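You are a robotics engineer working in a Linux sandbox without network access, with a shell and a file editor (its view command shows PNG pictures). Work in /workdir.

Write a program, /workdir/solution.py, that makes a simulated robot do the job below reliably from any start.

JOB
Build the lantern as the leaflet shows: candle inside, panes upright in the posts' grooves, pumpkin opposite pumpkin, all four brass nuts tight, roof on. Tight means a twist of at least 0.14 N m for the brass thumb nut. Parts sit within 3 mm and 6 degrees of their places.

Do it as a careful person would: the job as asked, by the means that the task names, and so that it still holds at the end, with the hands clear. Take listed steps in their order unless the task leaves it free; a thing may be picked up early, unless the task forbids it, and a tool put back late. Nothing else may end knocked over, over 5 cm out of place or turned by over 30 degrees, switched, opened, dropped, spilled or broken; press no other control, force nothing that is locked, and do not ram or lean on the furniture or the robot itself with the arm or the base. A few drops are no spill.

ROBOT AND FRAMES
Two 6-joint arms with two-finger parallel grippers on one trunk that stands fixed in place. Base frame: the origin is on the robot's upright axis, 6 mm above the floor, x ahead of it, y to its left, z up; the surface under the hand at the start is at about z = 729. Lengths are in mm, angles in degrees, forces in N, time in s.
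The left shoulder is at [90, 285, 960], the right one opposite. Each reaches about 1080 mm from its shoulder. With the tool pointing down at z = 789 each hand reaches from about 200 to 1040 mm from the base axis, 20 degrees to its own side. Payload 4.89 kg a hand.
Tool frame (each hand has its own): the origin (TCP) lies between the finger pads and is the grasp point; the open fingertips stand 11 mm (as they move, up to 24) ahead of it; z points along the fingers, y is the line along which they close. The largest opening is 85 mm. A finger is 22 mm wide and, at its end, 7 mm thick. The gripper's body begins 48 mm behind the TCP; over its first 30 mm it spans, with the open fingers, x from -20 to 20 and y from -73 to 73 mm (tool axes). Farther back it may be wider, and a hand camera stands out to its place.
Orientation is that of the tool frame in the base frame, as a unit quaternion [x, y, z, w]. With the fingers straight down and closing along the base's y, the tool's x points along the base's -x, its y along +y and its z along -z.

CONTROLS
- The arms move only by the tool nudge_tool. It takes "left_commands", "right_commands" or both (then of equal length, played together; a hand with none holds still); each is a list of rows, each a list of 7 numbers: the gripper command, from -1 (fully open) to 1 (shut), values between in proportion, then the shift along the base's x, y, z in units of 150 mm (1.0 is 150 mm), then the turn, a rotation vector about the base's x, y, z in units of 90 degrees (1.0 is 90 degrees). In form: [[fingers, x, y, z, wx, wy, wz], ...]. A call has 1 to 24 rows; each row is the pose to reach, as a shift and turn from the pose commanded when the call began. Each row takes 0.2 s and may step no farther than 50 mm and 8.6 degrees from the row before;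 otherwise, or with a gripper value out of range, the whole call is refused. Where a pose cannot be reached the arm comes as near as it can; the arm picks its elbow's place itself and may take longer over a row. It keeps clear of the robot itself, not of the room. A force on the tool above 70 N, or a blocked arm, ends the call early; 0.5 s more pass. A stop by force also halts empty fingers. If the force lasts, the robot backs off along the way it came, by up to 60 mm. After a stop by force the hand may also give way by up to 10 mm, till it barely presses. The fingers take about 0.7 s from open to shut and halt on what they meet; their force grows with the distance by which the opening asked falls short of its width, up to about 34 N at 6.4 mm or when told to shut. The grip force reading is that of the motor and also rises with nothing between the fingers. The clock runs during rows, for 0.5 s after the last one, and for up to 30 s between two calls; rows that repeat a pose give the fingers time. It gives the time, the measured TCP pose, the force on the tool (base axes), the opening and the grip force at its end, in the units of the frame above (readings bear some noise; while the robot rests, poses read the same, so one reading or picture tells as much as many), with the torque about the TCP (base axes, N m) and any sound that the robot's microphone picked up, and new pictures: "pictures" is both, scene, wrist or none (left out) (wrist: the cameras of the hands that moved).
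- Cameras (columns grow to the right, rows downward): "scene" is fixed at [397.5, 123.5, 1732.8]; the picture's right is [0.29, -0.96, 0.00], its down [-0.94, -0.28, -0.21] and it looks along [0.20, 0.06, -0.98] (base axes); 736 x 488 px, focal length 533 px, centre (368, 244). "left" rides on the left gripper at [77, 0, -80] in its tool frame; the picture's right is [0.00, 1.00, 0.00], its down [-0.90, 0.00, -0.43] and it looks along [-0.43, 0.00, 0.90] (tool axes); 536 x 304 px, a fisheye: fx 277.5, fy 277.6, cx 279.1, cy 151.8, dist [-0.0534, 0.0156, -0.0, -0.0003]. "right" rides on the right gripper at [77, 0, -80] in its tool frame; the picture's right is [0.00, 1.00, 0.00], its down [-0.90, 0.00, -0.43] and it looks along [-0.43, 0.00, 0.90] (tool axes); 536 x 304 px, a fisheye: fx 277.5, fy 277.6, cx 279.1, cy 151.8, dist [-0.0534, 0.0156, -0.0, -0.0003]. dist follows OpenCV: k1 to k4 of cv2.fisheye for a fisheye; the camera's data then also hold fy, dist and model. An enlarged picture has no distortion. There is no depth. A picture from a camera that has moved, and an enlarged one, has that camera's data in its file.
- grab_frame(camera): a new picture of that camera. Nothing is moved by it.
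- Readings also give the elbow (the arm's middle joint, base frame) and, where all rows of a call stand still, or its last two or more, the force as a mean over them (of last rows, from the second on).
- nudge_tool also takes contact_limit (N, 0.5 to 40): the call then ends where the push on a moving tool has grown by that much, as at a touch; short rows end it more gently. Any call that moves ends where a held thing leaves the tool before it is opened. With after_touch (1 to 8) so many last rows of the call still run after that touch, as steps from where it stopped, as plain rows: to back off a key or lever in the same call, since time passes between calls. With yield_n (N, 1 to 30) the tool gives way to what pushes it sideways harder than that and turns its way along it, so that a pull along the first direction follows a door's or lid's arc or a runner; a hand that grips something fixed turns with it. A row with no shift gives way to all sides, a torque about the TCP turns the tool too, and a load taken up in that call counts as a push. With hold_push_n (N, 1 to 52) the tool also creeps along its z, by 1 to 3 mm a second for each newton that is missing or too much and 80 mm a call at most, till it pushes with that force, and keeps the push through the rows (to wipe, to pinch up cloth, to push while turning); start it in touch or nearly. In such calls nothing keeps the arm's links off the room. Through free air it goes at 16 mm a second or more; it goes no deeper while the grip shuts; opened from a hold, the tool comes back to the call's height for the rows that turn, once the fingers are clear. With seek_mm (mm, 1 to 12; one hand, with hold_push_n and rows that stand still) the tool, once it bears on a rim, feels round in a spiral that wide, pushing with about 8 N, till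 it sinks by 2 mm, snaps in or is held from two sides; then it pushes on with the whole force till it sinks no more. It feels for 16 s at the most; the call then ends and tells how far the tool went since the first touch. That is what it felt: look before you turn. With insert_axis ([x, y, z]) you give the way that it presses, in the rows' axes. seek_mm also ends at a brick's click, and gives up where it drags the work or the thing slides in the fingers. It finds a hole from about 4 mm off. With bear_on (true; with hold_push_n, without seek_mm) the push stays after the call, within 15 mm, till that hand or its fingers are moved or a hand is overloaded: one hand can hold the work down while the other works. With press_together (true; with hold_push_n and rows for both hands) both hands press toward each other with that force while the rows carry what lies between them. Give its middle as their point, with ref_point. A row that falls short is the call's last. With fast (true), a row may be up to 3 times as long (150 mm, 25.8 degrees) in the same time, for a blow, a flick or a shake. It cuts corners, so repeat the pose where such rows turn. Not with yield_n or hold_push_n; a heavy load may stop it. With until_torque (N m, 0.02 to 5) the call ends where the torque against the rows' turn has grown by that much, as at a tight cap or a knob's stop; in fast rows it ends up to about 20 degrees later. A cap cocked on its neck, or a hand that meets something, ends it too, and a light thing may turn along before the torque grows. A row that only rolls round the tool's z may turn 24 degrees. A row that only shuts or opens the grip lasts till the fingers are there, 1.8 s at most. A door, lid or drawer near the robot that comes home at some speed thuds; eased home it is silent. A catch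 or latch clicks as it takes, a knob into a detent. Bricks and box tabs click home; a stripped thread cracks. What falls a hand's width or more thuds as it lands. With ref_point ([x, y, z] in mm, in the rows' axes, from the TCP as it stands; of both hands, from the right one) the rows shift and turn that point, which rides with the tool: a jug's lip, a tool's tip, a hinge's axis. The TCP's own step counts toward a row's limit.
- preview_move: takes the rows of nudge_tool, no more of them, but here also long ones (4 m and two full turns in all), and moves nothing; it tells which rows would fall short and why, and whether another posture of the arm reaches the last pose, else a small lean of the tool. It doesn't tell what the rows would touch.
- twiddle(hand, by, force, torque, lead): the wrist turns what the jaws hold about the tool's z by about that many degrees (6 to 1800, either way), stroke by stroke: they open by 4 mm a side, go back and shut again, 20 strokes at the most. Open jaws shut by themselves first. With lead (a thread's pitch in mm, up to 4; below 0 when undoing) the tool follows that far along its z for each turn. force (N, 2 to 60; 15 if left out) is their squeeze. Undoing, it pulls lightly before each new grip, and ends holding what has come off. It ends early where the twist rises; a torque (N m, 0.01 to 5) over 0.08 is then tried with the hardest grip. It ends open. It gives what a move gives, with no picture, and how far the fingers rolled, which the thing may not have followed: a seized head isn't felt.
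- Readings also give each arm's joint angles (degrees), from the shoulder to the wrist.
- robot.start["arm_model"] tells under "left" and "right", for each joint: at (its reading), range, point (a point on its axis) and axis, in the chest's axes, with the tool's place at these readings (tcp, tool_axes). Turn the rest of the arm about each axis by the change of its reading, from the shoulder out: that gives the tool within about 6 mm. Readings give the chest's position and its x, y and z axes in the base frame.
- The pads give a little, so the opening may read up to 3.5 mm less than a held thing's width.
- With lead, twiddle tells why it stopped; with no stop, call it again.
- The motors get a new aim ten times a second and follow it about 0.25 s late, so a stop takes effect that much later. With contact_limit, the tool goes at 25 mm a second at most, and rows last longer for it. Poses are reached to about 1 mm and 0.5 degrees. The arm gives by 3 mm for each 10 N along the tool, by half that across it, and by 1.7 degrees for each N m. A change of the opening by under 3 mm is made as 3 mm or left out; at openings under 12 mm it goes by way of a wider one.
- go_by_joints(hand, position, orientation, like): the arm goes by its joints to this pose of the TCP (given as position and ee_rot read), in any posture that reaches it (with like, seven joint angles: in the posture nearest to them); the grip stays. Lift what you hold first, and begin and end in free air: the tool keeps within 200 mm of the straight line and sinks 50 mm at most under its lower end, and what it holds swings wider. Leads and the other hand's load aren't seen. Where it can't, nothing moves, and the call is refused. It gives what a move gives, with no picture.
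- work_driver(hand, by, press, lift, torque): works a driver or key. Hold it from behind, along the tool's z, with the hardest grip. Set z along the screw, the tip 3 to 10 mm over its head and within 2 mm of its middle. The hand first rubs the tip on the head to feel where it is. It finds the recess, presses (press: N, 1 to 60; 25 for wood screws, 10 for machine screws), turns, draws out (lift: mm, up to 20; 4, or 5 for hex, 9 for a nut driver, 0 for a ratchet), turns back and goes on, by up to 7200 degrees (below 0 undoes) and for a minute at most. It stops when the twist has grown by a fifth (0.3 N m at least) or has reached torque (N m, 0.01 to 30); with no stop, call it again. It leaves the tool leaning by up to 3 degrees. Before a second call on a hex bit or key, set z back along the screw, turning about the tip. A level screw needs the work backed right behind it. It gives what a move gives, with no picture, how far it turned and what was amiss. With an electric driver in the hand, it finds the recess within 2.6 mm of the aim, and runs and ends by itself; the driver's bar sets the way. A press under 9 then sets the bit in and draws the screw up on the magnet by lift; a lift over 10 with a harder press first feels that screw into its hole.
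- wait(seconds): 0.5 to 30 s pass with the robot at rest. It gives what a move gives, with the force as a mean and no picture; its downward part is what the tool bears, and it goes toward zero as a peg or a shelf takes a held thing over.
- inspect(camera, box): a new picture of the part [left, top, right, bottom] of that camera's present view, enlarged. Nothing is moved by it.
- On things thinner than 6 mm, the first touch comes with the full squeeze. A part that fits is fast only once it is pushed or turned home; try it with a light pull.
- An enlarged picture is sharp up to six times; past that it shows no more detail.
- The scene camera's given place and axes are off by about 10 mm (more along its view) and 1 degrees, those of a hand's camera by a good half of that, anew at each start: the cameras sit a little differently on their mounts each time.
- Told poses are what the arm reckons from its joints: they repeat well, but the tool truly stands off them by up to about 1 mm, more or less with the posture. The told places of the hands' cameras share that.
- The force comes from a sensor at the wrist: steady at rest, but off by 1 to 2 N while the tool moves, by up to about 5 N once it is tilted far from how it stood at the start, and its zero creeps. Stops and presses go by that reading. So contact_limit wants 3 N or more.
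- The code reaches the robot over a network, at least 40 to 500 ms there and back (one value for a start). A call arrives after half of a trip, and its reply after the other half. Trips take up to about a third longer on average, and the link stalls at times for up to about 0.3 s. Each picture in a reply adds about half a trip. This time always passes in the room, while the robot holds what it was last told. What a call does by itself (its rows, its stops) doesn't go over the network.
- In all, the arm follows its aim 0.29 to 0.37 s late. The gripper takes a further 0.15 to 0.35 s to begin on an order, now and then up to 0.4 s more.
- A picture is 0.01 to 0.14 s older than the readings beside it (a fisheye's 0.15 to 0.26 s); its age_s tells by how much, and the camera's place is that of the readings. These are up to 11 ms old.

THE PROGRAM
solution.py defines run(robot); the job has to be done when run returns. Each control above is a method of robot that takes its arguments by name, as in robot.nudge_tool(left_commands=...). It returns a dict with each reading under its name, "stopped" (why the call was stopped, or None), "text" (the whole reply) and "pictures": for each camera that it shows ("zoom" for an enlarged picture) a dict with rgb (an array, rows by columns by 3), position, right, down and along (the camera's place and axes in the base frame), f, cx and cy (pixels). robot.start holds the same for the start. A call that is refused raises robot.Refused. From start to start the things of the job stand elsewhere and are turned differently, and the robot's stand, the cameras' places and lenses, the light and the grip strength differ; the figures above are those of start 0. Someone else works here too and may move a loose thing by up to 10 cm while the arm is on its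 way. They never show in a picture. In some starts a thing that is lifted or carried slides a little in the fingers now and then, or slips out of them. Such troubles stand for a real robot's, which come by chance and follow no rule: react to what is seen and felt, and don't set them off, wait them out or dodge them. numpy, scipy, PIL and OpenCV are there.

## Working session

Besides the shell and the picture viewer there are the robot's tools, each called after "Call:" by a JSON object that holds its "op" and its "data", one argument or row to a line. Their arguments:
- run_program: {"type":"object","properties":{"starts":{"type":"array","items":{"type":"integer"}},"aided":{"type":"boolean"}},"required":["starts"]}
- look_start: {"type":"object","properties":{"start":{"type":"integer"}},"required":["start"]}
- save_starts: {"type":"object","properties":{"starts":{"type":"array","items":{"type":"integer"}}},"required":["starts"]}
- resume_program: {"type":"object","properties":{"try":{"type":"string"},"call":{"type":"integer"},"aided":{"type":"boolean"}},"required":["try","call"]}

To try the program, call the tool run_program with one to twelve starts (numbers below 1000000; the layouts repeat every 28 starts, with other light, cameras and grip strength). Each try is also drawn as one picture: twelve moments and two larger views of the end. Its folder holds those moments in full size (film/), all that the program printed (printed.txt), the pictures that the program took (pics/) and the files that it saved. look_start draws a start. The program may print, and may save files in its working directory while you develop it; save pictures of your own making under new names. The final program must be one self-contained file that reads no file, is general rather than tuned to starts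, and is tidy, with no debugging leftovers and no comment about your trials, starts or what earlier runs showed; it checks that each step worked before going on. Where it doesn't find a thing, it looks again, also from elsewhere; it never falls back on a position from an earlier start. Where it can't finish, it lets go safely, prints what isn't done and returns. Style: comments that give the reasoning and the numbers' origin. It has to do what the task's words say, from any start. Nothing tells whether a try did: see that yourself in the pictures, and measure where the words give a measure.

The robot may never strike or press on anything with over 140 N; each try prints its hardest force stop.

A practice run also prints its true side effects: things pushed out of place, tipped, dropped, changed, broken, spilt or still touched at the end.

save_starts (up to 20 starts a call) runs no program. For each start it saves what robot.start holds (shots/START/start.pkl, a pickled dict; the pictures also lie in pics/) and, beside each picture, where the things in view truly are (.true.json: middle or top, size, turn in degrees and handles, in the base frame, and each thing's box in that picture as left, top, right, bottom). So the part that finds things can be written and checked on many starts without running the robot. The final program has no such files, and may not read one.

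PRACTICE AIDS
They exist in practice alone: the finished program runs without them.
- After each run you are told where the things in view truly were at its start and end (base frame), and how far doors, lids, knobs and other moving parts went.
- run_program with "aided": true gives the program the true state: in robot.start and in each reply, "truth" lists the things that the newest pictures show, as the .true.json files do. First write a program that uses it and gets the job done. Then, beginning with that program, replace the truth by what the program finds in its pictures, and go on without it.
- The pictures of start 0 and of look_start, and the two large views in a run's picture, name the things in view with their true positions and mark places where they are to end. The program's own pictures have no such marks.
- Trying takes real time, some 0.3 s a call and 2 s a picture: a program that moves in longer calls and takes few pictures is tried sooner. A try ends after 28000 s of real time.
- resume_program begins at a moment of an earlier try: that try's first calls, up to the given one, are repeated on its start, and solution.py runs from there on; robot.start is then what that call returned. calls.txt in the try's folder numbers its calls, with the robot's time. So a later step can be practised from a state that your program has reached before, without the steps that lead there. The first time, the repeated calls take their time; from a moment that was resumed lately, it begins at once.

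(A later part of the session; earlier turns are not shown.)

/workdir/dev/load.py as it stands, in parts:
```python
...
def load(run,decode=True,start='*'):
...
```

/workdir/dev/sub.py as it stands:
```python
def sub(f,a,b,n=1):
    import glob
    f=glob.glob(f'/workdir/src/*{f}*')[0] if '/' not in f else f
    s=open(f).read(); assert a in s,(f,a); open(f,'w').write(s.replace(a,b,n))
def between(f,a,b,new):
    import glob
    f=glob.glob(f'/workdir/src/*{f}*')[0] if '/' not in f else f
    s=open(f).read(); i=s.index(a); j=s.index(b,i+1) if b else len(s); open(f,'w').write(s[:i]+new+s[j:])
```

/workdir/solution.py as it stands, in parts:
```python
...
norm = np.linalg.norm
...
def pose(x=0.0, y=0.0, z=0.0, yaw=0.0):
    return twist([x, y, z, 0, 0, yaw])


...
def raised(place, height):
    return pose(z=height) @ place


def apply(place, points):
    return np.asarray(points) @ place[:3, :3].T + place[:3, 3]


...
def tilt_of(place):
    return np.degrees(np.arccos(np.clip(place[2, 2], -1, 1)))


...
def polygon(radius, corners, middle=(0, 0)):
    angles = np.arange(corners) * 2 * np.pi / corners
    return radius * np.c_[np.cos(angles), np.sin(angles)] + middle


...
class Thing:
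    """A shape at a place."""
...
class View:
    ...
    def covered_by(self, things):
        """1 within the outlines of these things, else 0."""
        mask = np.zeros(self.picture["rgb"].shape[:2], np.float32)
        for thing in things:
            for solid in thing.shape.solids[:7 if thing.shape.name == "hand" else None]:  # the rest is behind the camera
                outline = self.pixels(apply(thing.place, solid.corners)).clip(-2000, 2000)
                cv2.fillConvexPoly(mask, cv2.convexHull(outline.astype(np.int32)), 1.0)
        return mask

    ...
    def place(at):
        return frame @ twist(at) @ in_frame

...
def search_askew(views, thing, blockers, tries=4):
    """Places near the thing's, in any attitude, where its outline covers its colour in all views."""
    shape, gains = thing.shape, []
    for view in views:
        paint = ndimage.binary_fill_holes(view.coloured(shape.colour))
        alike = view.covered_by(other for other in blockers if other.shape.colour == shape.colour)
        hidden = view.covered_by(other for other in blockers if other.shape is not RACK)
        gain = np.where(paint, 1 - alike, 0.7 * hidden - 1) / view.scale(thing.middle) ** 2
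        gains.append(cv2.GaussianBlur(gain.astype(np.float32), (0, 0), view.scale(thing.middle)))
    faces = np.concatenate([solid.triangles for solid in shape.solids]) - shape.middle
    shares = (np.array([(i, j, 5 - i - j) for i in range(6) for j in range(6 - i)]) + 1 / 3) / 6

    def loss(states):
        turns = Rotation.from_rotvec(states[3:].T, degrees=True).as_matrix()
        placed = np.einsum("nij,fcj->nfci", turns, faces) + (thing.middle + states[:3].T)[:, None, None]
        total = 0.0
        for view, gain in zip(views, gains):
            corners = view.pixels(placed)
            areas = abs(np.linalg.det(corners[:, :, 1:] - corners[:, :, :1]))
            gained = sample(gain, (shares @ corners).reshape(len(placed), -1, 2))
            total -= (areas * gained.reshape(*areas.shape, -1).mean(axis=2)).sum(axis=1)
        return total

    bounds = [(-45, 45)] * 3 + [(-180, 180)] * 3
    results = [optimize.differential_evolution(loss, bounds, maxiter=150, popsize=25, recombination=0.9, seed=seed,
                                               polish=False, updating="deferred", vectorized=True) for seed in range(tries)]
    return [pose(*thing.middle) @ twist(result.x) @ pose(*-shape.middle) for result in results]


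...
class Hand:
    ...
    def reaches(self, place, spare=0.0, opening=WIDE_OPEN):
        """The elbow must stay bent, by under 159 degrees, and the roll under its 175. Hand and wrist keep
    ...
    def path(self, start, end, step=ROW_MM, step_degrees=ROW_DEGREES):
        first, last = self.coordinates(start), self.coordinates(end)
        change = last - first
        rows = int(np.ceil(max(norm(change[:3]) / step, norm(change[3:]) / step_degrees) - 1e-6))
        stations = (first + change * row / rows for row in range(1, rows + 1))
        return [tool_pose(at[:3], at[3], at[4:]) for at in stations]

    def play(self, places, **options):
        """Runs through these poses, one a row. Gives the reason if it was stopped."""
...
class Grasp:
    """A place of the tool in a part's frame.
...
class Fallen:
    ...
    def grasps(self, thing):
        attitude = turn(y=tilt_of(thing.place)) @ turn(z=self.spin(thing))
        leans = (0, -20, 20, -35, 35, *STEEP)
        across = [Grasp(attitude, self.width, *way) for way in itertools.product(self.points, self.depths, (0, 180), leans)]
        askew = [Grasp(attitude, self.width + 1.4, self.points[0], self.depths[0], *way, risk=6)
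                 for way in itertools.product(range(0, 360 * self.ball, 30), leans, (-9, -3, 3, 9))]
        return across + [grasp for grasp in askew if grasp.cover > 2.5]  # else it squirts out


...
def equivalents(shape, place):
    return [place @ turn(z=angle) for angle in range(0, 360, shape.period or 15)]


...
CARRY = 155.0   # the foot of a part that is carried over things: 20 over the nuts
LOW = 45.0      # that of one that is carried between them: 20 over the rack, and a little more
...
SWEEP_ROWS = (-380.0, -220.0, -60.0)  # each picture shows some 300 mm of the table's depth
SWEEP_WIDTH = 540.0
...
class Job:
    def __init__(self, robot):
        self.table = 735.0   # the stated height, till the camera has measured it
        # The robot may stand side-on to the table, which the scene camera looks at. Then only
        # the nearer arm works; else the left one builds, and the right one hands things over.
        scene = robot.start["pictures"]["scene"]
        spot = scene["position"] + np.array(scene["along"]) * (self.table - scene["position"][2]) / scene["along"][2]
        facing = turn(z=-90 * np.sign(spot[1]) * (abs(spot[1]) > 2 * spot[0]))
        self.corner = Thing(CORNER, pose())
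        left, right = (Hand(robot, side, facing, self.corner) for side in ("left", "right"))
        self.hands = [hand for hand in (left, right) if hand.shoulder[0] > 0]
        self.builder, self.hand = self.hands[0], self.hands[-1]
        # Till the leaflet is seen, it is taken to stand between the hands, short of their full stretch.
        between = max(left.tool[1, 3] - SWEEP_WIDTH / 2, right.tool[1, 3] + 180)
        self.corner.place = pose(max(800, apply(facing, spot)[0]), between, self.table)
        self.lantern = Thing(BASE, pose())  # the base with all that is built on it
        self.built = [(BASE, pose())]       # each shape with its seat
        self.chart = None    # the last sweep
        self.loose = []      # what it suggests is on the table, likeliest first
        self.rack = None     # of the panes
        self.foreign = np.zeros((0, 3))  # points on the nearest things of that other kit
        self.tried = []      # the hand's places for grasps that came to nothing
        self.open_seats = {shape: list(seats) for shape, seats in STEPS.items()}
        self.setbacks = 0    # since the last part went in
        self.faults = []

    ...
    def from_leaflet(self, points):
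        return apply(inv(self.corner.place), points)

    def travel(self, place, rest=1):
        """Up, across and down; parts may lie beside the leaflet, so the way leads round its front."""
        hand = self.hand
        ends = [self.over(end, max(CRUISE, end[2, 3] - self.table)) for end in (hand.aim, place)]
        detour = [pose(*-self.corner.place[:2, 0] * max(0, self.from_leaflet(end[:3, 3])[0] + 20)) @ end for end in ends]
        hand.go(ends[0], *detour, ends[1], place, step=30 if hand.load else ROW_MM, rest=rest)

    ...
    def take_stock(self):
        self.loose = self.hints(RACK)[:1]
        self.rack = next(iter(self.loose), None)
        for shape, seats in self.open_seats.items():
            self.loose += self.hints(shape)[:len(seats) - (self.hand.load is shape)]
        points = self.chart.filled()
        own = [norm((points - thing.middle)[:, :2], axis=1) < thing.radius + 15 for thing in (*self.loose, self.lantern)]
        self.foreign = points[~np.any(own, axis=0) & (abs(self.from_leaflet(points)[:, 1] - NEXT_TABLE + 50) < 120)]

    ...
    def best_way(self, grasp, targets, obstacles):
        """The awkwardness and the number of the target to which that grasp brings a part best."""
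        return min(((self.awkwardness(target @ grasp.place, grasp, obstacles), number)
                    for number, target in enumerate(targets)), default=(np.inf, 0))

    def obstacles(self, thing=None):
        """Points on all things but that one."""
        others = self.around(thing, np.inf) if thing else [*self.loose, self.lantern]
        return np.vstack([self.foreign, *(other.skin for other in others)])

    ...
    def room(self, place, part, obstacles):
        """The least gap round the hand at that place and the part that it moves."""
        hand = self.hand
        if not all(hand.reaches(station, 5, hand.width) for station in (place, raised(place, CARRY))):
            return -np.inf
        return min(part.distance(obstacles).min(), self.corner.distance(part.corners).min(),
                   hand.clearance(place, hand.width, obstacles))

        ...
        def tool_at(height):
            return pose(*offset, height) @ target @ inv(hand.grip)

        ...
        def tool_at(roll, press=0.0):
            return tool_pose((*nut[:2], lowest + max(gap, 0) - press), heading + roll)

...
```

```bash
cd /workdir && sed -n 1560,1800p solution.py
```

```text
                return view
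        return None

    # -- handling parts

    def awkwardness(self, place, grasp, obstacles):
        """What speaks against a pose of the hand: a camera that is turned away from the robot,
        a lean, and little room: a gap of 4 mm counts 8, none at all 18."""
        hand, body = self.hand, Thing(gripper_shape(round(grasp.width)), place).corners
        if (180 - tilt_of(place) > MAX_LEAN or body[:, 2].min() < self.table - 0.7
                or not all(hand.reaches(raised(place, lift), opening=grasp.opening)
                           for lift in (0, self.table + CRUISE + 60 - place[2, 3]))):
            return np.inf
        yaw, *lean = hand.coordinates(place)[3:]
        return ((yaw / 90) ** 2 + (norm(lean) / 45) ** 2
                + max(0, 12 - hand.clearance(place, grasp.opening, obstacles)) ** 2 / 8)

    def best_way(self, grasp, targets, obstacles):
        """The awkwardness and the number of the target to which that grasp brings a part best."""
        return min(((self.awkwardness(target @ grasp.place, grasp, obstacles), number)
                    for number, target in enumerate(targets)), default=(np.inf, 0))

    def obstacles(self, thing=None):
        """Points on all things but that one."""
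        others = self.around(thing, np.inf) if thing else [*self.loose, self.lantern]
        return np.vstack([self.foreign, *(other.skin for other in others)])

    def free_spots(self, thing):
        """A few bare places, roomy and near the thing, that both this hand and the left one reach."""
        radius, taken = thing.radius, self.obstacles(thing)[::5, :2]
        rated, spots = [], []
        for spot, room in self.chart.bare_spots():
            x, y, _ = self.from_leaflet([*spot, 0])
            if room > radius and SWEEP_ROWS[0] - 40 < x < -radius - 60 and abs(y) < -NEXT_TABLE - 80:
                room = min(room, norm(taken - spot, axis=1).min(), radius + 90)
                rated.append((room - 0.05 * norm(spot - thing.middle[:2]), *spot))
        for _, *spot in sorted(rated, reverse=True):
            above = [tool_pose((*spot, self.table + height), 0) for height in (LOW, LOOK)]
            if (len(spots) < 4 and all(norm(np.subtract(spot, other)) > 80 for other in spots)
                    and all(self.builder.reaches(place, max(40, radius)) and self.hand.reaches(place, 20) for place in above)):
                spots.append(spot)
        return spots

    def stopovers(self, thing, tilts, spin):
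        """Where a part may be set down with one of these tilts. It is laid flat only so that
        the hand can come at it from its top end next time."""
        beds = [pose(*spot, self.table, yaw) for spot in self.free_spots(thing) for yaw in range(0, 360, 30)]
        if 90 in tilts:
            obstacles, next_time = self.obstacles(thing), tool_pose((30, 0, 30), 0, (0, 45, 0))
            beds = [bed for bed in beds if self.awkwardness(bed @ next_time, GRASPS[CANDLE][0], obstacles) < 3]
        return [bed @ tipped(thing.shape, tilt, spin) for tilt in tilts for bed in beds]

    def plan(self, thing):
        """The least awkward grasp, and the part's stopover if it cannot go straight to a seat.
        Where there is no room for a grasp, only the fingertips get at it."""
        shape, obstacles = thing.shape, self.obstacles(thing)
        fallen = None if thing.upright else FALLEN.get(shape)
        grasps, picking = GRASPS[shape] + (fallen.grasps(thing) if fallen else []), {}
        for grasp in grasps:
            place = thing.place @ grasp.place
            repeats = sum(abs(untwist(inv(earlier) @ place)).max() < 8 for earlier in self.tried)
            picking[grasp] = grasp.risk + 3 * repeats + self.awkwardness(place, grasp, obstacles)
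        if fallen and min(picking.values()) + 5 * self.failures(thing) > 18:
            return FINGERTIPS, None

        def best_pair(grasps, targets):
            least, pair = np.inf, (FINGERTIPS, None)
            for grasp in sorted(grasps, key=picking.get):
                if picking[grasp] < least - 0.5:
                    placing, number = self.best_way(grasp, targets, obstacles)
                    if picking[grasp] + placing < least:
                        least, pair = picking[grasp] + placing, (grasp, targets[number])
            return least, pair

        seats = [self.lantern.place @ way for _, way in self.ways_in(shape) if self.hand is self.builder]
        _, (grasp, _) = best_pair([grasp for grasp in grasps if grasp.straight], seats)
        least, choice = picking.get(grasp, np.inf), (grasp, None)
        # A stopover counts extra; the more so, the less it does to stand the part up.
        ways = [(4, fallen.stands), (14, [90]), (24, [tilt_of(thing.place)])] if fallen else [(4, [0])]
        for extra, tilts in ways:
            if extra < least:
                cost, pair = best_pair(grasps, self.stopovers(thing, tilts, fallen.spin(thing) if fallen else 0))
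                if extra + cost < least:
                    least, choice = extra + cost, pair
        return choice

    def drag_out(self, thing):
        """Presses the shut fingers on a fallen part and draws it out of a place too tight for a grasp."""
        hand, obstacles, skin, ways = self.hand, self.obstacles(thing), thing.skin, []
        spots = thing.middle + 0.5 * (thing.corners[::1 + len(thing.corners) // 9] - thing.middle)
        for spot, yaw in itertools.product(spots, range(0, 360, 30)):
            top = skin[norm((skin - spot)[:, :2], axis=1) < 10, 2].max(initial=spot[2])
            place = tool_pose((*spot[:2], top + fingertip(0)), yaw)
            ways.append((-self.awkwardness(place, FINGERTIPS, obstacles), place))
        merit, place = best(ways)
        if np.isinf(merit):
            return
        hand.set_fingers(0)
        pulls = [[pose(*distance * way) for distance in (10, 30, 60)] for way in polygon(1.0, 16)]
        pull = max(pulls, key=lambda shifts: sum(
            min(30, self.room(shift @ place, Thing(thing.shape, shift @ thing.place), obstacles)) for shift in shifts))[-1]
        self.travel(self.over(place, CRUISE), rest=0)
        hand.feel(raised(place, -10))
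        pressing = raised(hand.aim, -2.5)  # 8 N
        hand.play([pressing, pressing])
        hand.play(hand.path(pressing, pull @ pressing, step=3), contact_limit=3 * TOUCH)

    def pick(self, thing, grasp):
        hand, shape = self.hand, thing.shape

        def short_by(distance):
            place = thing.place @ grasp.place
            return pose(*-distance * pad_axes(place)[:3, 1]) @ place

        def approach(place):
            if hand.feel(place):
                raise Setback(f"the hand touched something on its way to the {shape.name}")

        hand.opening = grasp.opening
        outlook = short_by(35 + max(-10, thing.corners[:, 2].max() - short_by(0)[2, 3]))
        self.travel(self.over(outlook, max(CRUISE, outlook[2, 3] - self.table)), rest=0)
        approach(outlook)
        # Someone may have moved it meanwhile; from here it is also measured best.
        view = hand.close_view(thing.corners)
        quality, place = recognise(view, thing, 2, [0], ON_TABLE, self.around(thing))
        if quality < 0.5:
            quality, place = recognise(view, thing, 5, [0], LEANING, self.around(thing))
        change = untwist(inv(thing.place) @ place)
        thing.place = place if shape.period else place @ turn(z=-change[5])
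        if quality < 0.5 or (shape.period and norm(change[3:]) > 10):
            raise Setback(f"the {shape.name} is not as it was seen")
        approach(short_by(3))
        hand.settle(short_by(0), np.zeros(3), tolerance=0.6)
        grip = inv(hand.tool) @ thing.place
        hand.set_fingers(0)
        if abs(hand.width - grasp.width) > 2.5:
            raise Setback(f"the jaws read {hand.width} mm, which is not the {shape.name}")
        # The pads centre it and square it up between them.
        hand.grip = twist(untwist(grip @ grasp.place) * [1, 0, 1, 0, 1, 0]) @ inv(grasp.place)
        hand.load, hand.grasp, hand.source = shape, grasp, thing.place
        self.loose.remove(thing)
        # A part that is held deep may slide down by more than the 20 mm that LOW allows for.
        depth = 2 * shape.middle[2] - apply(grasp.place, fingertip(grasp.width) * UP)[2]
        hand.go(raised(hand.aim, max(25, self.table + LOW + max(0, depth - 20) - thing.corners[:, 2].min())), step=10)

    def room(self, place, part, obstacles):
        """The least gap round the hand at that place and the part that it moves."""
        hand = self.hand
        if not all(hand.reaches(station, 5, hand.width) for station in (place, raised(place, CARRY))):
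            return -np.inf
        return min(part.distance(obstacles).min(), self.corner.distance(part.corners).min(),
                   hand.clearance(place, hand.width, obstacles))

    def low_leg(self, start, spot, obstacles):
        """How far the hand gets toward that spot with its load, without rising."""
        hand, way = self.hand, 3 * [start]
        for place in hand.path(start, pose(*(spot - apply(start @ hand.grip, hand.load.middle))[:2]) @ start, step=20):
            if self.room(place, Thing(hand.load, place @ hand.grip), obstacles) < 20:
                break
            way.append(place)
        return way[-3]  # 40 mm short of what hinders it, to leave room for picking it up

    def bring_near(self, goal):
        """Carries a part low as far as there is room, so that it cannot fall far or onto others."""
        hand, obstacles, ways = self.hand, self.obstacles(), []
        grid = itertools.product(np.linspace(SWEEP_ROWS[0], SWEEP_ROWS[-1], 4), np.linspace(-SWEEP_WIDTH / 2, SWEEP_WIDTH / 2, 6), [0])
        for spot in (goal, *apply(self.corner.place, list(grid))):
            bend = self.low_leg(hand.aim, spot, obstacles)
            end = self.low_leg(bend, goal, obstacles)
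            length = norm((bend - hand.aim)[:2, 3]) + norm((end - bend)[:2, 3])
            ways.append((-LOW * length - CARRY * norm((goal - apply(end @ hand.grip, hand.load.middle))[:2]), bend, end))
        hand.go(*best(ways)[1:], step=20)

    def lift(self, step):
        hand = self.hand
        hand.go(self.aloft(Thing(hand.load, hand.aim @ hand.grip)) @ inv(hand.grip), step=step)

    def holds(self):
        return self.hand.load and self.hand.width > self.hand.grasp.width - 3

    def view_load(self):
        hand = self.hand
        if not self.holds():
            raise Setback(f"the {hand.load.name} has slipped out")
        return hand.close_view(apply(hand.tool @ hand.grip, hand.load.corners), 14)

    def measure_load(self):
        """Checks that the part is still held, and measures how.

        One picture tells depth only to about 2 mm, so the simplest account that fits is taken.
        """
        view = self.view_load()
        quality, place = fit_load(view, [(across, 0) for across in range(-2, 3)], AS_GRIPPED)
        quality, place = best([(quality + 0.05, place), fit_slide(view)])
        pads = pad_axes(view.tool)
        free, knocked = recognise(view, Thing(view.load, place), 10, np.arange(-15, 16, 1.5), KNOCKED, frame=pads)
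        if free > quality and (quality < 0.5 or norm(untwist(inv(place) @ knocked)[3:]) > 1.5):
            quality, place = free, knocked
        if quality < 0.45:
            raise Setback(f"the {view.load.name} has turned in the fingers")
        # The end near the camera rules these fits, but it is the foot that has to go in.
        quality, by_foot = fit([view], Thing(view.load.foot, place), FOOT_ASIDE, frame=pads)
        self.hand.grip = inv(view.tool) @ (by_foot if quality > 0.5 else place)

    def measure_slide(self):
        """A part that seems to stop short may only have slid down in the fingers."""
        view = self.view_load()
        (part,) = view.held
        quality, place = fit_slide(view, [self.lantern])
        slide = (part.place - place)[2, 3]
        if quality > 0.5 and abs(slide) > 0.9:  # any less is the scatter of a fit
            self.hand.grip = view.grip = inv(view.tool) @ raised(part.place, -slide)
        return view

    def follow_socket(self, view, target):
        """Where the socket under the held post is now: the post drags the base along by its rod."""
        seat, (base, *others) = inv(self.lantern.place) @ target, self.parts()
        quality, place = recognise(view, base, 3, [0], (2, 2, 0.02, 0.005, 0.005, 0.5), view.held + others)
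        if quality > 0.5:
            self.lantern.place = place
        return self.lantern.place @ seat

    def carry(self, target):
        self.travel(self.aloft(Thing(self.hand.load, target)) @ inv(self.hand.grip))

    def lower(self, target, catches, doubt=0.5, tries=8):
        """Feels the held part straight down onto the target; tells whether it got there.

        Where it catches on an edge, it is lifted and tried a little to the side, since sliding it
        would drag the lantern along.
        """
        hand, offset = self.hand, np.zeros(2)

        def tool_at(height):
            return pose(*offset, height) @ target @ inv(hand.grip)

        def miss():
            return (hand.tool @ hand.grip - target)[:3, 3]

        hunch, lowest = Hunch(offset, doubt), max(catches)
        # Seats are felt within 1 mm of their height, so half way to the last edge is safe.
```

```bash
cd /workdir && sed -n 1800,2040p solution.py
```

```text
        # Seats are felt within 1 mm of their height, so half way to the last edge is safe.
        start, seated = lowest + 4, np.clip(min(catches) / 2, 2, 8)
        while tries:
            hand.settle(tool_at(start), hand.grip[:3, 3])
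            heights = [start]
            while heights[-1] > -4:  # a stop takes 0.3 s, so it goes at 5 mm/s near every edge
                gap = min(heights[-1] - edge for edge in (*catches, 0) if heights[-1] - edge > -4)
                heights.append(heights[-1] - np.clip(gap - 4, 1, 25))
            hand.play([tool_at(height) for height in heights[1:]], contact_limit=TOUCH)
            if not self.holds():
                break
            view = self.measure_slide() if miss()[2] > seated else None
            height, drag = miss()[2], np.zeros(2)
            if height <= seated:
                return height > -3.3  # else it has met nothing
            on_rim = hand.load is POST and height < 6 < max(catches)
            if on_rim:
                socket = self.follow_socket(view, target)
                target, drag = socket, (socket - target)[:2, 3]
            if height < lowest - 5:  # it has passed an edge, so this offset was about right
                hunch = Hunch((0, 0), 0.4) if on_rim else Hunch(miss()[:2], 0.6)
                lowest, tries = height, max(tries, 10)
            hunch.caught_at(miss()[:2])
            hunch.dragged_at(miss()[:2], drag)
            offset, start, tries = hunch.best_try(), height + 2.5, tries - 1
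            hand.go(raised(hand.aim, 4))
        return False

    def let_go(self):
        hand = self.hand
        hand.set_fingers(min(WIDE_OPEN, hand.width + 11) if hand.opening == 0 else hand.opening)
        hand.load = None
        hand.go(self.over(hand.aim, max(CRUISE + 20, hand.aim[2, 3] - self.table)), step=20)
        hand.opening = WIDE_OPEN

    def set_down(self, target):
        shape = self.hand.load
        self.carry(target)
        self.hand.source = target
        self.measure_load()
        self.lower(target, [RACK_TOP - RACK_FLOOR if shape in PANES else 5])
        self.loose.insert(0, Thing(shape, target))
        self.let_go()

    # -- building

    def opening_for(self, shape, seat, view):
        """Where a part has to go in: panes follow their two posts, nuts their rod."""
        target, parts, shifts = self.lantern.place @ seat, self.parts(), []
        posts = [part for part in parts if part.shape is POST and norm((part.middle - target[:3, 3])[:2]) < 50]
        for part in [Thing(TIP, target)] * (shape is NUT) + posts * (shape in PANES):
            if shape is NUT:
                quality, place = fit([view], part, (1, 1, 0.02, 0.02, 0.02, 0.02), view.held)
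            else:
                blockers = [other for other in parts if other is not part] + view.held
                quality, place = fit([view], part, (0.5, 0.5, 0.05, 0.4, 0.4, 1.5), blockers)
            shifts.append(apply(place - part.place, 2 * part.shape.middle)[:2].clip(-1.3, 1.3) * (quality > 0.5))
        return pose(*np.mean(shifts, axis=0)) @ target if shifts else target

    def ways_in(self, shape):
        """Every open seat for that part, in each of the turns that it may have: (number, seat)."""
        return [(number, way) for number, seat in enumerate(self.open_seats.get(shape, [])) for way in equivalents(shape, seat)]

    def insert(self):
        """Brings the held part to a seat. Gives the seat's number and place."""
        hand, shape = self.hand, self.hand.load
        ways, stop = self.ways_in(shape), THREAD_START * (shape is NUT)
        for doubt, tries in ((0.5, 6), (0.7, 8), (1.0, 12)):
            # They are rated 10 mm higher up, since the fingertips come equally close to any seat.
            cost, choice = self.best_way(hand.grasp, [self.lantern.place @ raised(way, 10) for _, way in ways], self.obstacles())
            if not np.isfinite(cost):
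                break
            seat = ways[choice][1]
            self.carry(self.lantern.place @ seat)
            self.measure_load()
            view = self.measure_lantern()
            if not view:
                self.find_lantern()
                self.take_stock()
                continue
            target = raised(self.opening_for(shape, seat, view), stop)
            # A part that slips out on its way in may well have fallen into place.
            if self.lower(target, np.subtract(CATCHES[shape], stop), doubt, tries) or not self.holds():
                return ways[choice]
            self.lift(step=10)
        raise Setback(f"the {shape.name} does not go in")

    def screw_down(self):
        """Runs the held nut down its rod and tightens it. Gives the twist that it got.

        The lantern would turn along before the nut is tight, so the hand presses it onto the
        table meanwhile: the arm's give makes 3 N of each mm.
        """
        hand, grasp = self.hand, self.hand.grasp
        nut = (hand.tool @ hand.grip)[:3, 3]
        # A first turn about the nut's own axis catches the thread, however it sits in the fingers.
        hand.load = None
        hand.go(*[pose(*nut, -angle) @ pose(*-nut) @ hand.aim for angle in (20, 40, 60)])
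        gap, heading = THREAD_START - PITCH / 6, hand.heading(nut)
        lowest = self.table + FRAME_TOP + grasp.place[2, 3] + 1
        slack, twists = [], [0.0, 0.0]

        def tool_at(roll, press=0.0):
            return tool_pose((*nut[:2], lowest + max(gap, 0) - press), heading + roll)

        def rolled():
            return hand.coordinates(hand.aim)[3] - heading

        def roll_to(end, opening, press=0.0, step=ROLL_DEGREES, **options):
            hand.opening, start = opening, tool_at(rolled(), press)
            return hand.play([hand.aim, hand.aim, start, *hand.path(start, tool_at(end, press), step_degrees=step)], **options)

        def wind_back(limit):
            """Goes back by whole flats of the nut, as near to that roll as they allow."""
            roll_to(limit - (limit - rolled()) % NUT.period, grasp.opening)
            slack.append(hand.torque[2])

        for _ in range(12):  # 7 strokes would do
            wind_back(166)
            start = rolled()
            # Noise alone reaches 0.05 N m. A stop comes 0.3 s late, so the last strokes are slow.
            stopped = roll_to(-150, 0, 1.5, ROLL_DEGREES if gap > 1 else ROW_DEGREES, until_torque=0.1)
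            gap -= PITCH * (start - rolled()) / 360
            if abs(hand.width - grasp.width) > 2.5:
                raise Setback("the nut has come off its rod")
            # The stop has undone it a little. It is tightened in steps of about 0.06 N m; if the
            # pads slide over the corners twice before that is done, a quick swing takes it farther.
            for swing in (0, 0, 68, 68) if stopped else ():
                wind_back(20)
                for step in (swing, 7, 7, 7, 7, 7, 7):
                    roll_to(rolled() - step, 0, 3.5)
                    twists = sorted([*twists, hand.torque[2] - np.mean(slack[-6:])])
                    if twists[-2] > 1.35 * TIGHT:  # the highest reading may be noise
                        return twists[-2]
                if twists[-1] < 0.7 * TIGHT:  # not on the frame yet
                    break
            if twists[-2] > 0.8 * TIGHT:
                break
        return twists[-2]

    def check(self, shape, seat):
        """Looks whether the part sits where it should."""
        for aside in (0, 80, -80):
            self.look_at(Thing(BASE, pose(y=aside) @ self.lantern.place))
            part = Thing(shape, self.lantern.place @ seat)
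            if not self.measure_lantern(part):
                self.find_lantern()
            part.place = self.lantern.place @ seat
            view = self.hand.close_view(part.corners)
            turns = all_turns(shape) if shape is NUT else [0]
            quality, place = recognise(view, part, 1, turns, (0.7, 0.7, 0.3, 0.5, 0.5, 3), [self.lantern])
            share = colour_share([view], Thing(shape, place), [self.lantern])
            off = inv(part.place) @ place
            if quality > max(0.45, 0.8 - share) and norm(apply(off, shape.middle) - shape.middle) < 3 and tilt_of(off) < 6:
                return
        raise Setback(f"the {shape.name} is not on its seat")

    def fetch(self, thing):
        """Puts a part on the lantern, or at least where it can be reached better."""
        grasp, stopover = self.plan(thing)
        self.tried.append(thing.place @ grasp.place)
        if grasp is FINGERTIPS:
            if not thing.upright:
                self.drag_out(thing)
            raise Setback(f"the {thing.shape.name} could not be gripped where it was")
        self.pick(thing, grasp)
        if grasp.straight and not self.setbacks:  # else things may lie where the sweep does not tell
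            self.bring_near((self.lantern.place if stopover is None else stopover)[:3, 3])
        self.lift(step=25)
        if stopover is None:
            self.mount()
        else:
            self.set_down(stopover)
        self.tried.pop()

    def mount(self):
        shape = self.hand.load
        number, seat = self.insert()
        if shape is NUT and self.screw_down() < TIGHT:
            self.faults.append("a nut is not tight")
        self.let_go()
        self.check(shape, seat)
        del self.open_seats[shape][number]
        self.built.append((shape, seat))
        self.setbacks = 0
        self.lantern.shape = Shape("lantern", period=90)
        for part in self.built:
            self.lantern.shape.include(*part)

    def empty_hand(self):
        """A part that is still held goes back where it came from, by feel alone if need be."""
        hand = self.hand
        with contextlib.suppress(Setback):
            if self.holds():
                self.set_down(hand.source)
        if self.holds():
            hand.feel(self.over(hand.aim, 20))
        try:
            self.let_go()
        except Setback:  # the way straight up is barred
            hand.feel(hand.nearest_station(self.over(hand.aim, LOOK), least=0.2))

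    def persist(self, task, done, attempts):
        """Works at a task till it is done. After a setback, anything may lie elsewhere."""
        troubled = False
        for _ in range(attempts):
            try:
                if troubled:
                    self.empty_hand()
                    if self.builder.calibrated:
                        self.survey(self.setbacks - 1)
                troubled = False
                task()
            except Setback as setback:
                print(f"Setback: {setback}.")
                troubled = True
                self.setbacks += 1
            if done():
                return True
        return False

    def build(self):
        going = self.persist(self.prepare, self.prepared, 3)
        for shape, seats in self.open_seats.items():
            going = going and self.persist(lambda: self.fetch(self.find(shape)), lambda: not seats, 10 + 4 * len(seats))
        for step in ([] if going else [self.empty_hand]) + [self.park]:
            with contextlib.suppress(Setback):
                step()
        self.faults += [f"{len(seats)} x {shape.name} not fitted" for shape, seats in self.open_seats.items() if seats]
        print("Not done: " + ", ".join(self.faults) + "." if self.faults else "The lantern is built.")


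def run(robot):
    Job(robot).build()
```

```bash
cd /workdir && cp -r src tmp/src_042 && PYTHONPATH=dev python3 - <<'E'
from sub import sub
sub('20_','''            for solid in thing.shape.solids[:7 if thing.shape.name == "hand" else None]:  # the rest is behind the camera
''','''            ahead = 7 if thing.shape.name == "hand" else None  # the rest of the hand is behind the camera
            for solid in thing.shape.solids[:ahead]:
''')
sub('25_','''polish=False, updating="deferred", vectorized=True) for seed in range(tries)]''','''polish=False, updating="deferred", vectorized=True)
               for seed in range(tries)]''')
sub('35_','''        across = [Grasp(attitude, self.width, *way) for way in itertools.product(self.points, self.depths, (0, 180), leans)]''',
'''        across = [Grasp(attitude, self.width, *way)
                  for way in itertools.product(self.points, self.depths, (0, 180), leans)]''')
sub('40_','''        detour = [pose(*-self.corner.place[:2, 0] * max(0, self.from_leaflet(end[:3, 3])[0] + 20)) @ end for end in ends]''',
'''        backward = -self.corner.place[:2, 0]
        detour = [pose(*backward * max(0, self.from_leaflet(end[:3, 3])[0] + 20)) @ end for end in ends]''')
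sub('40_','''        own = [norm((points - thing.middle)[:, :2], axis=1) < thing.radius + 15 for thing in (*self.loose, self.lantern)]''',
'''        own = [norm((points - thing.middle)[:, :2], axis=1) < thing.radius + 15
               for thing in (*self.loose, self.lantern)]''')
sub('40_','''                    and all(self.builder.reaches(place, max(40, radius)) and self.hand.reaches(place, 20) for place in above)):''',
'''                    and all(self.builder.reaches(place, max(40, radius)) for place in above)
                    and all(self.hand.reaches(place, 20) for place in above)):''')
sub('40_','''        pulls = [[pose(*distance * way) for distance in (10, 30, 60)] for way in polygon(1.0, 16)]
        pull = max(pulls, key=lambda shifts: sum(
            min(30, self.room(shift @ place, Thing(thing.shape, shift @ thing.place), obstacles)) for shift in shifts))[-1]
''','''
        def room_after(shift):
            return min(30, self.room(shift @ place, Thing(thing.shape, shift @ thing.place), obstacles))

        pulls = [[pose(*distance * way) for distance in (10, 30, 60)] for way in polygon(1.0, 16)]
        pull = max(pulls, key=lambda shifts: sum(map(room_after, shifts)))[-1]
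''')
sub('40_','''        grid = itertools.product(np.linspace(SWEEP_ROWS[0], SWEEP_ROWS[-1], 4), np.linspace(-SWEEP_WIDTH / 2, SWEEP_WIDTH / 2, 6), [0])''',
'''        grid = itertools.product(np.linspace(SWEEP_ROWS[0], SWEEP_ROWS[-1], 4),
                                 np.linspace(-SWEEP_WIDTH / 2, SWEEP_WIDTH / 2, 6), [0])''')
sub('40_','''            ways.append((-LOW * length - CARRY * norm((goal - apply(end @ hand.grip, hand.load.middle))[:2]), bend, end))''',
'''            remainder = norm((goal - apply(end @ hand.grip, hand.load.middle))[:2])
            ways.append((-LOW * length - CARRY * remainder, bend, end))''')
sub('40_','''        return [(number, way) for number, seat in enumerate(self.open_seats.get(shape, [])) for way in equivalents(shape, seat)]''',
'''        seats = self.open_seats.get(shape, [])
        return [(number, way) for number, seat in enumerate(seats) for way in equivalents(shape, seat)]''')
sub('40_','''            cost, choice = self.best_way(hand.grasp, [self.lantern.place @ raised(way, 10) for _, way in ways], self.obstacles())''',
'''            targets = [self.lantern.place @ raised(way, 10) for _, way in ways]
            cost, choice = self.best_way(hand.grasp, targets, self.obstacles())''')
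sub('40_','''            return hand.play([hand.aim, hand.aim, start, *hand.path(start, tool_at(end, press), step_degrees=step)], **options)''',
'''            stroke = hand.path(start, tool_at(end, press), step_degrees=step)
            return hand.play([hand.aim, hand.aim, start, *stroke], **options)''')
sub('40_','''            if quality > max(0.45, 0.8 - share) and norm(apply(off, shape.middle) - shape.middle) < 3 and tilt_of(off) < 6:''',
'''            seated = norm(apply(off, shape.middle) - shape.middle) < 3 and tilt_of(off) < 6  # as the job asks
            if seated and quality > max(0.45, 0.8 - share):''')
sub('40_','''self.table = 735.0   # the stated height, till the camera has measured it''','''self.table = 735.0   # roughly its stated height, till the camera has measured it''')
E
python3 dev/final.py && (timeout 500 python3 dev/replay.py 41 115 solution.py | tail -3 & timeout 500 python3 dev/replay.py 41 121 solution.py | tail -3; wait)
```

```text
2048 lines; long: []
0:97MB 25:202MB Setback: the nut has turned in the fingers.
The lantern is built.
calls 661 worst 0 MB 223 cpu 57
116:252MB Setback: the left hand did not arrive: stopped in row 5 (left hand): the held thing left the tool; the commanded pose is now the measured one.
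The lantern is built.
calls 739 worst 0 MB 258 cpu 79
```

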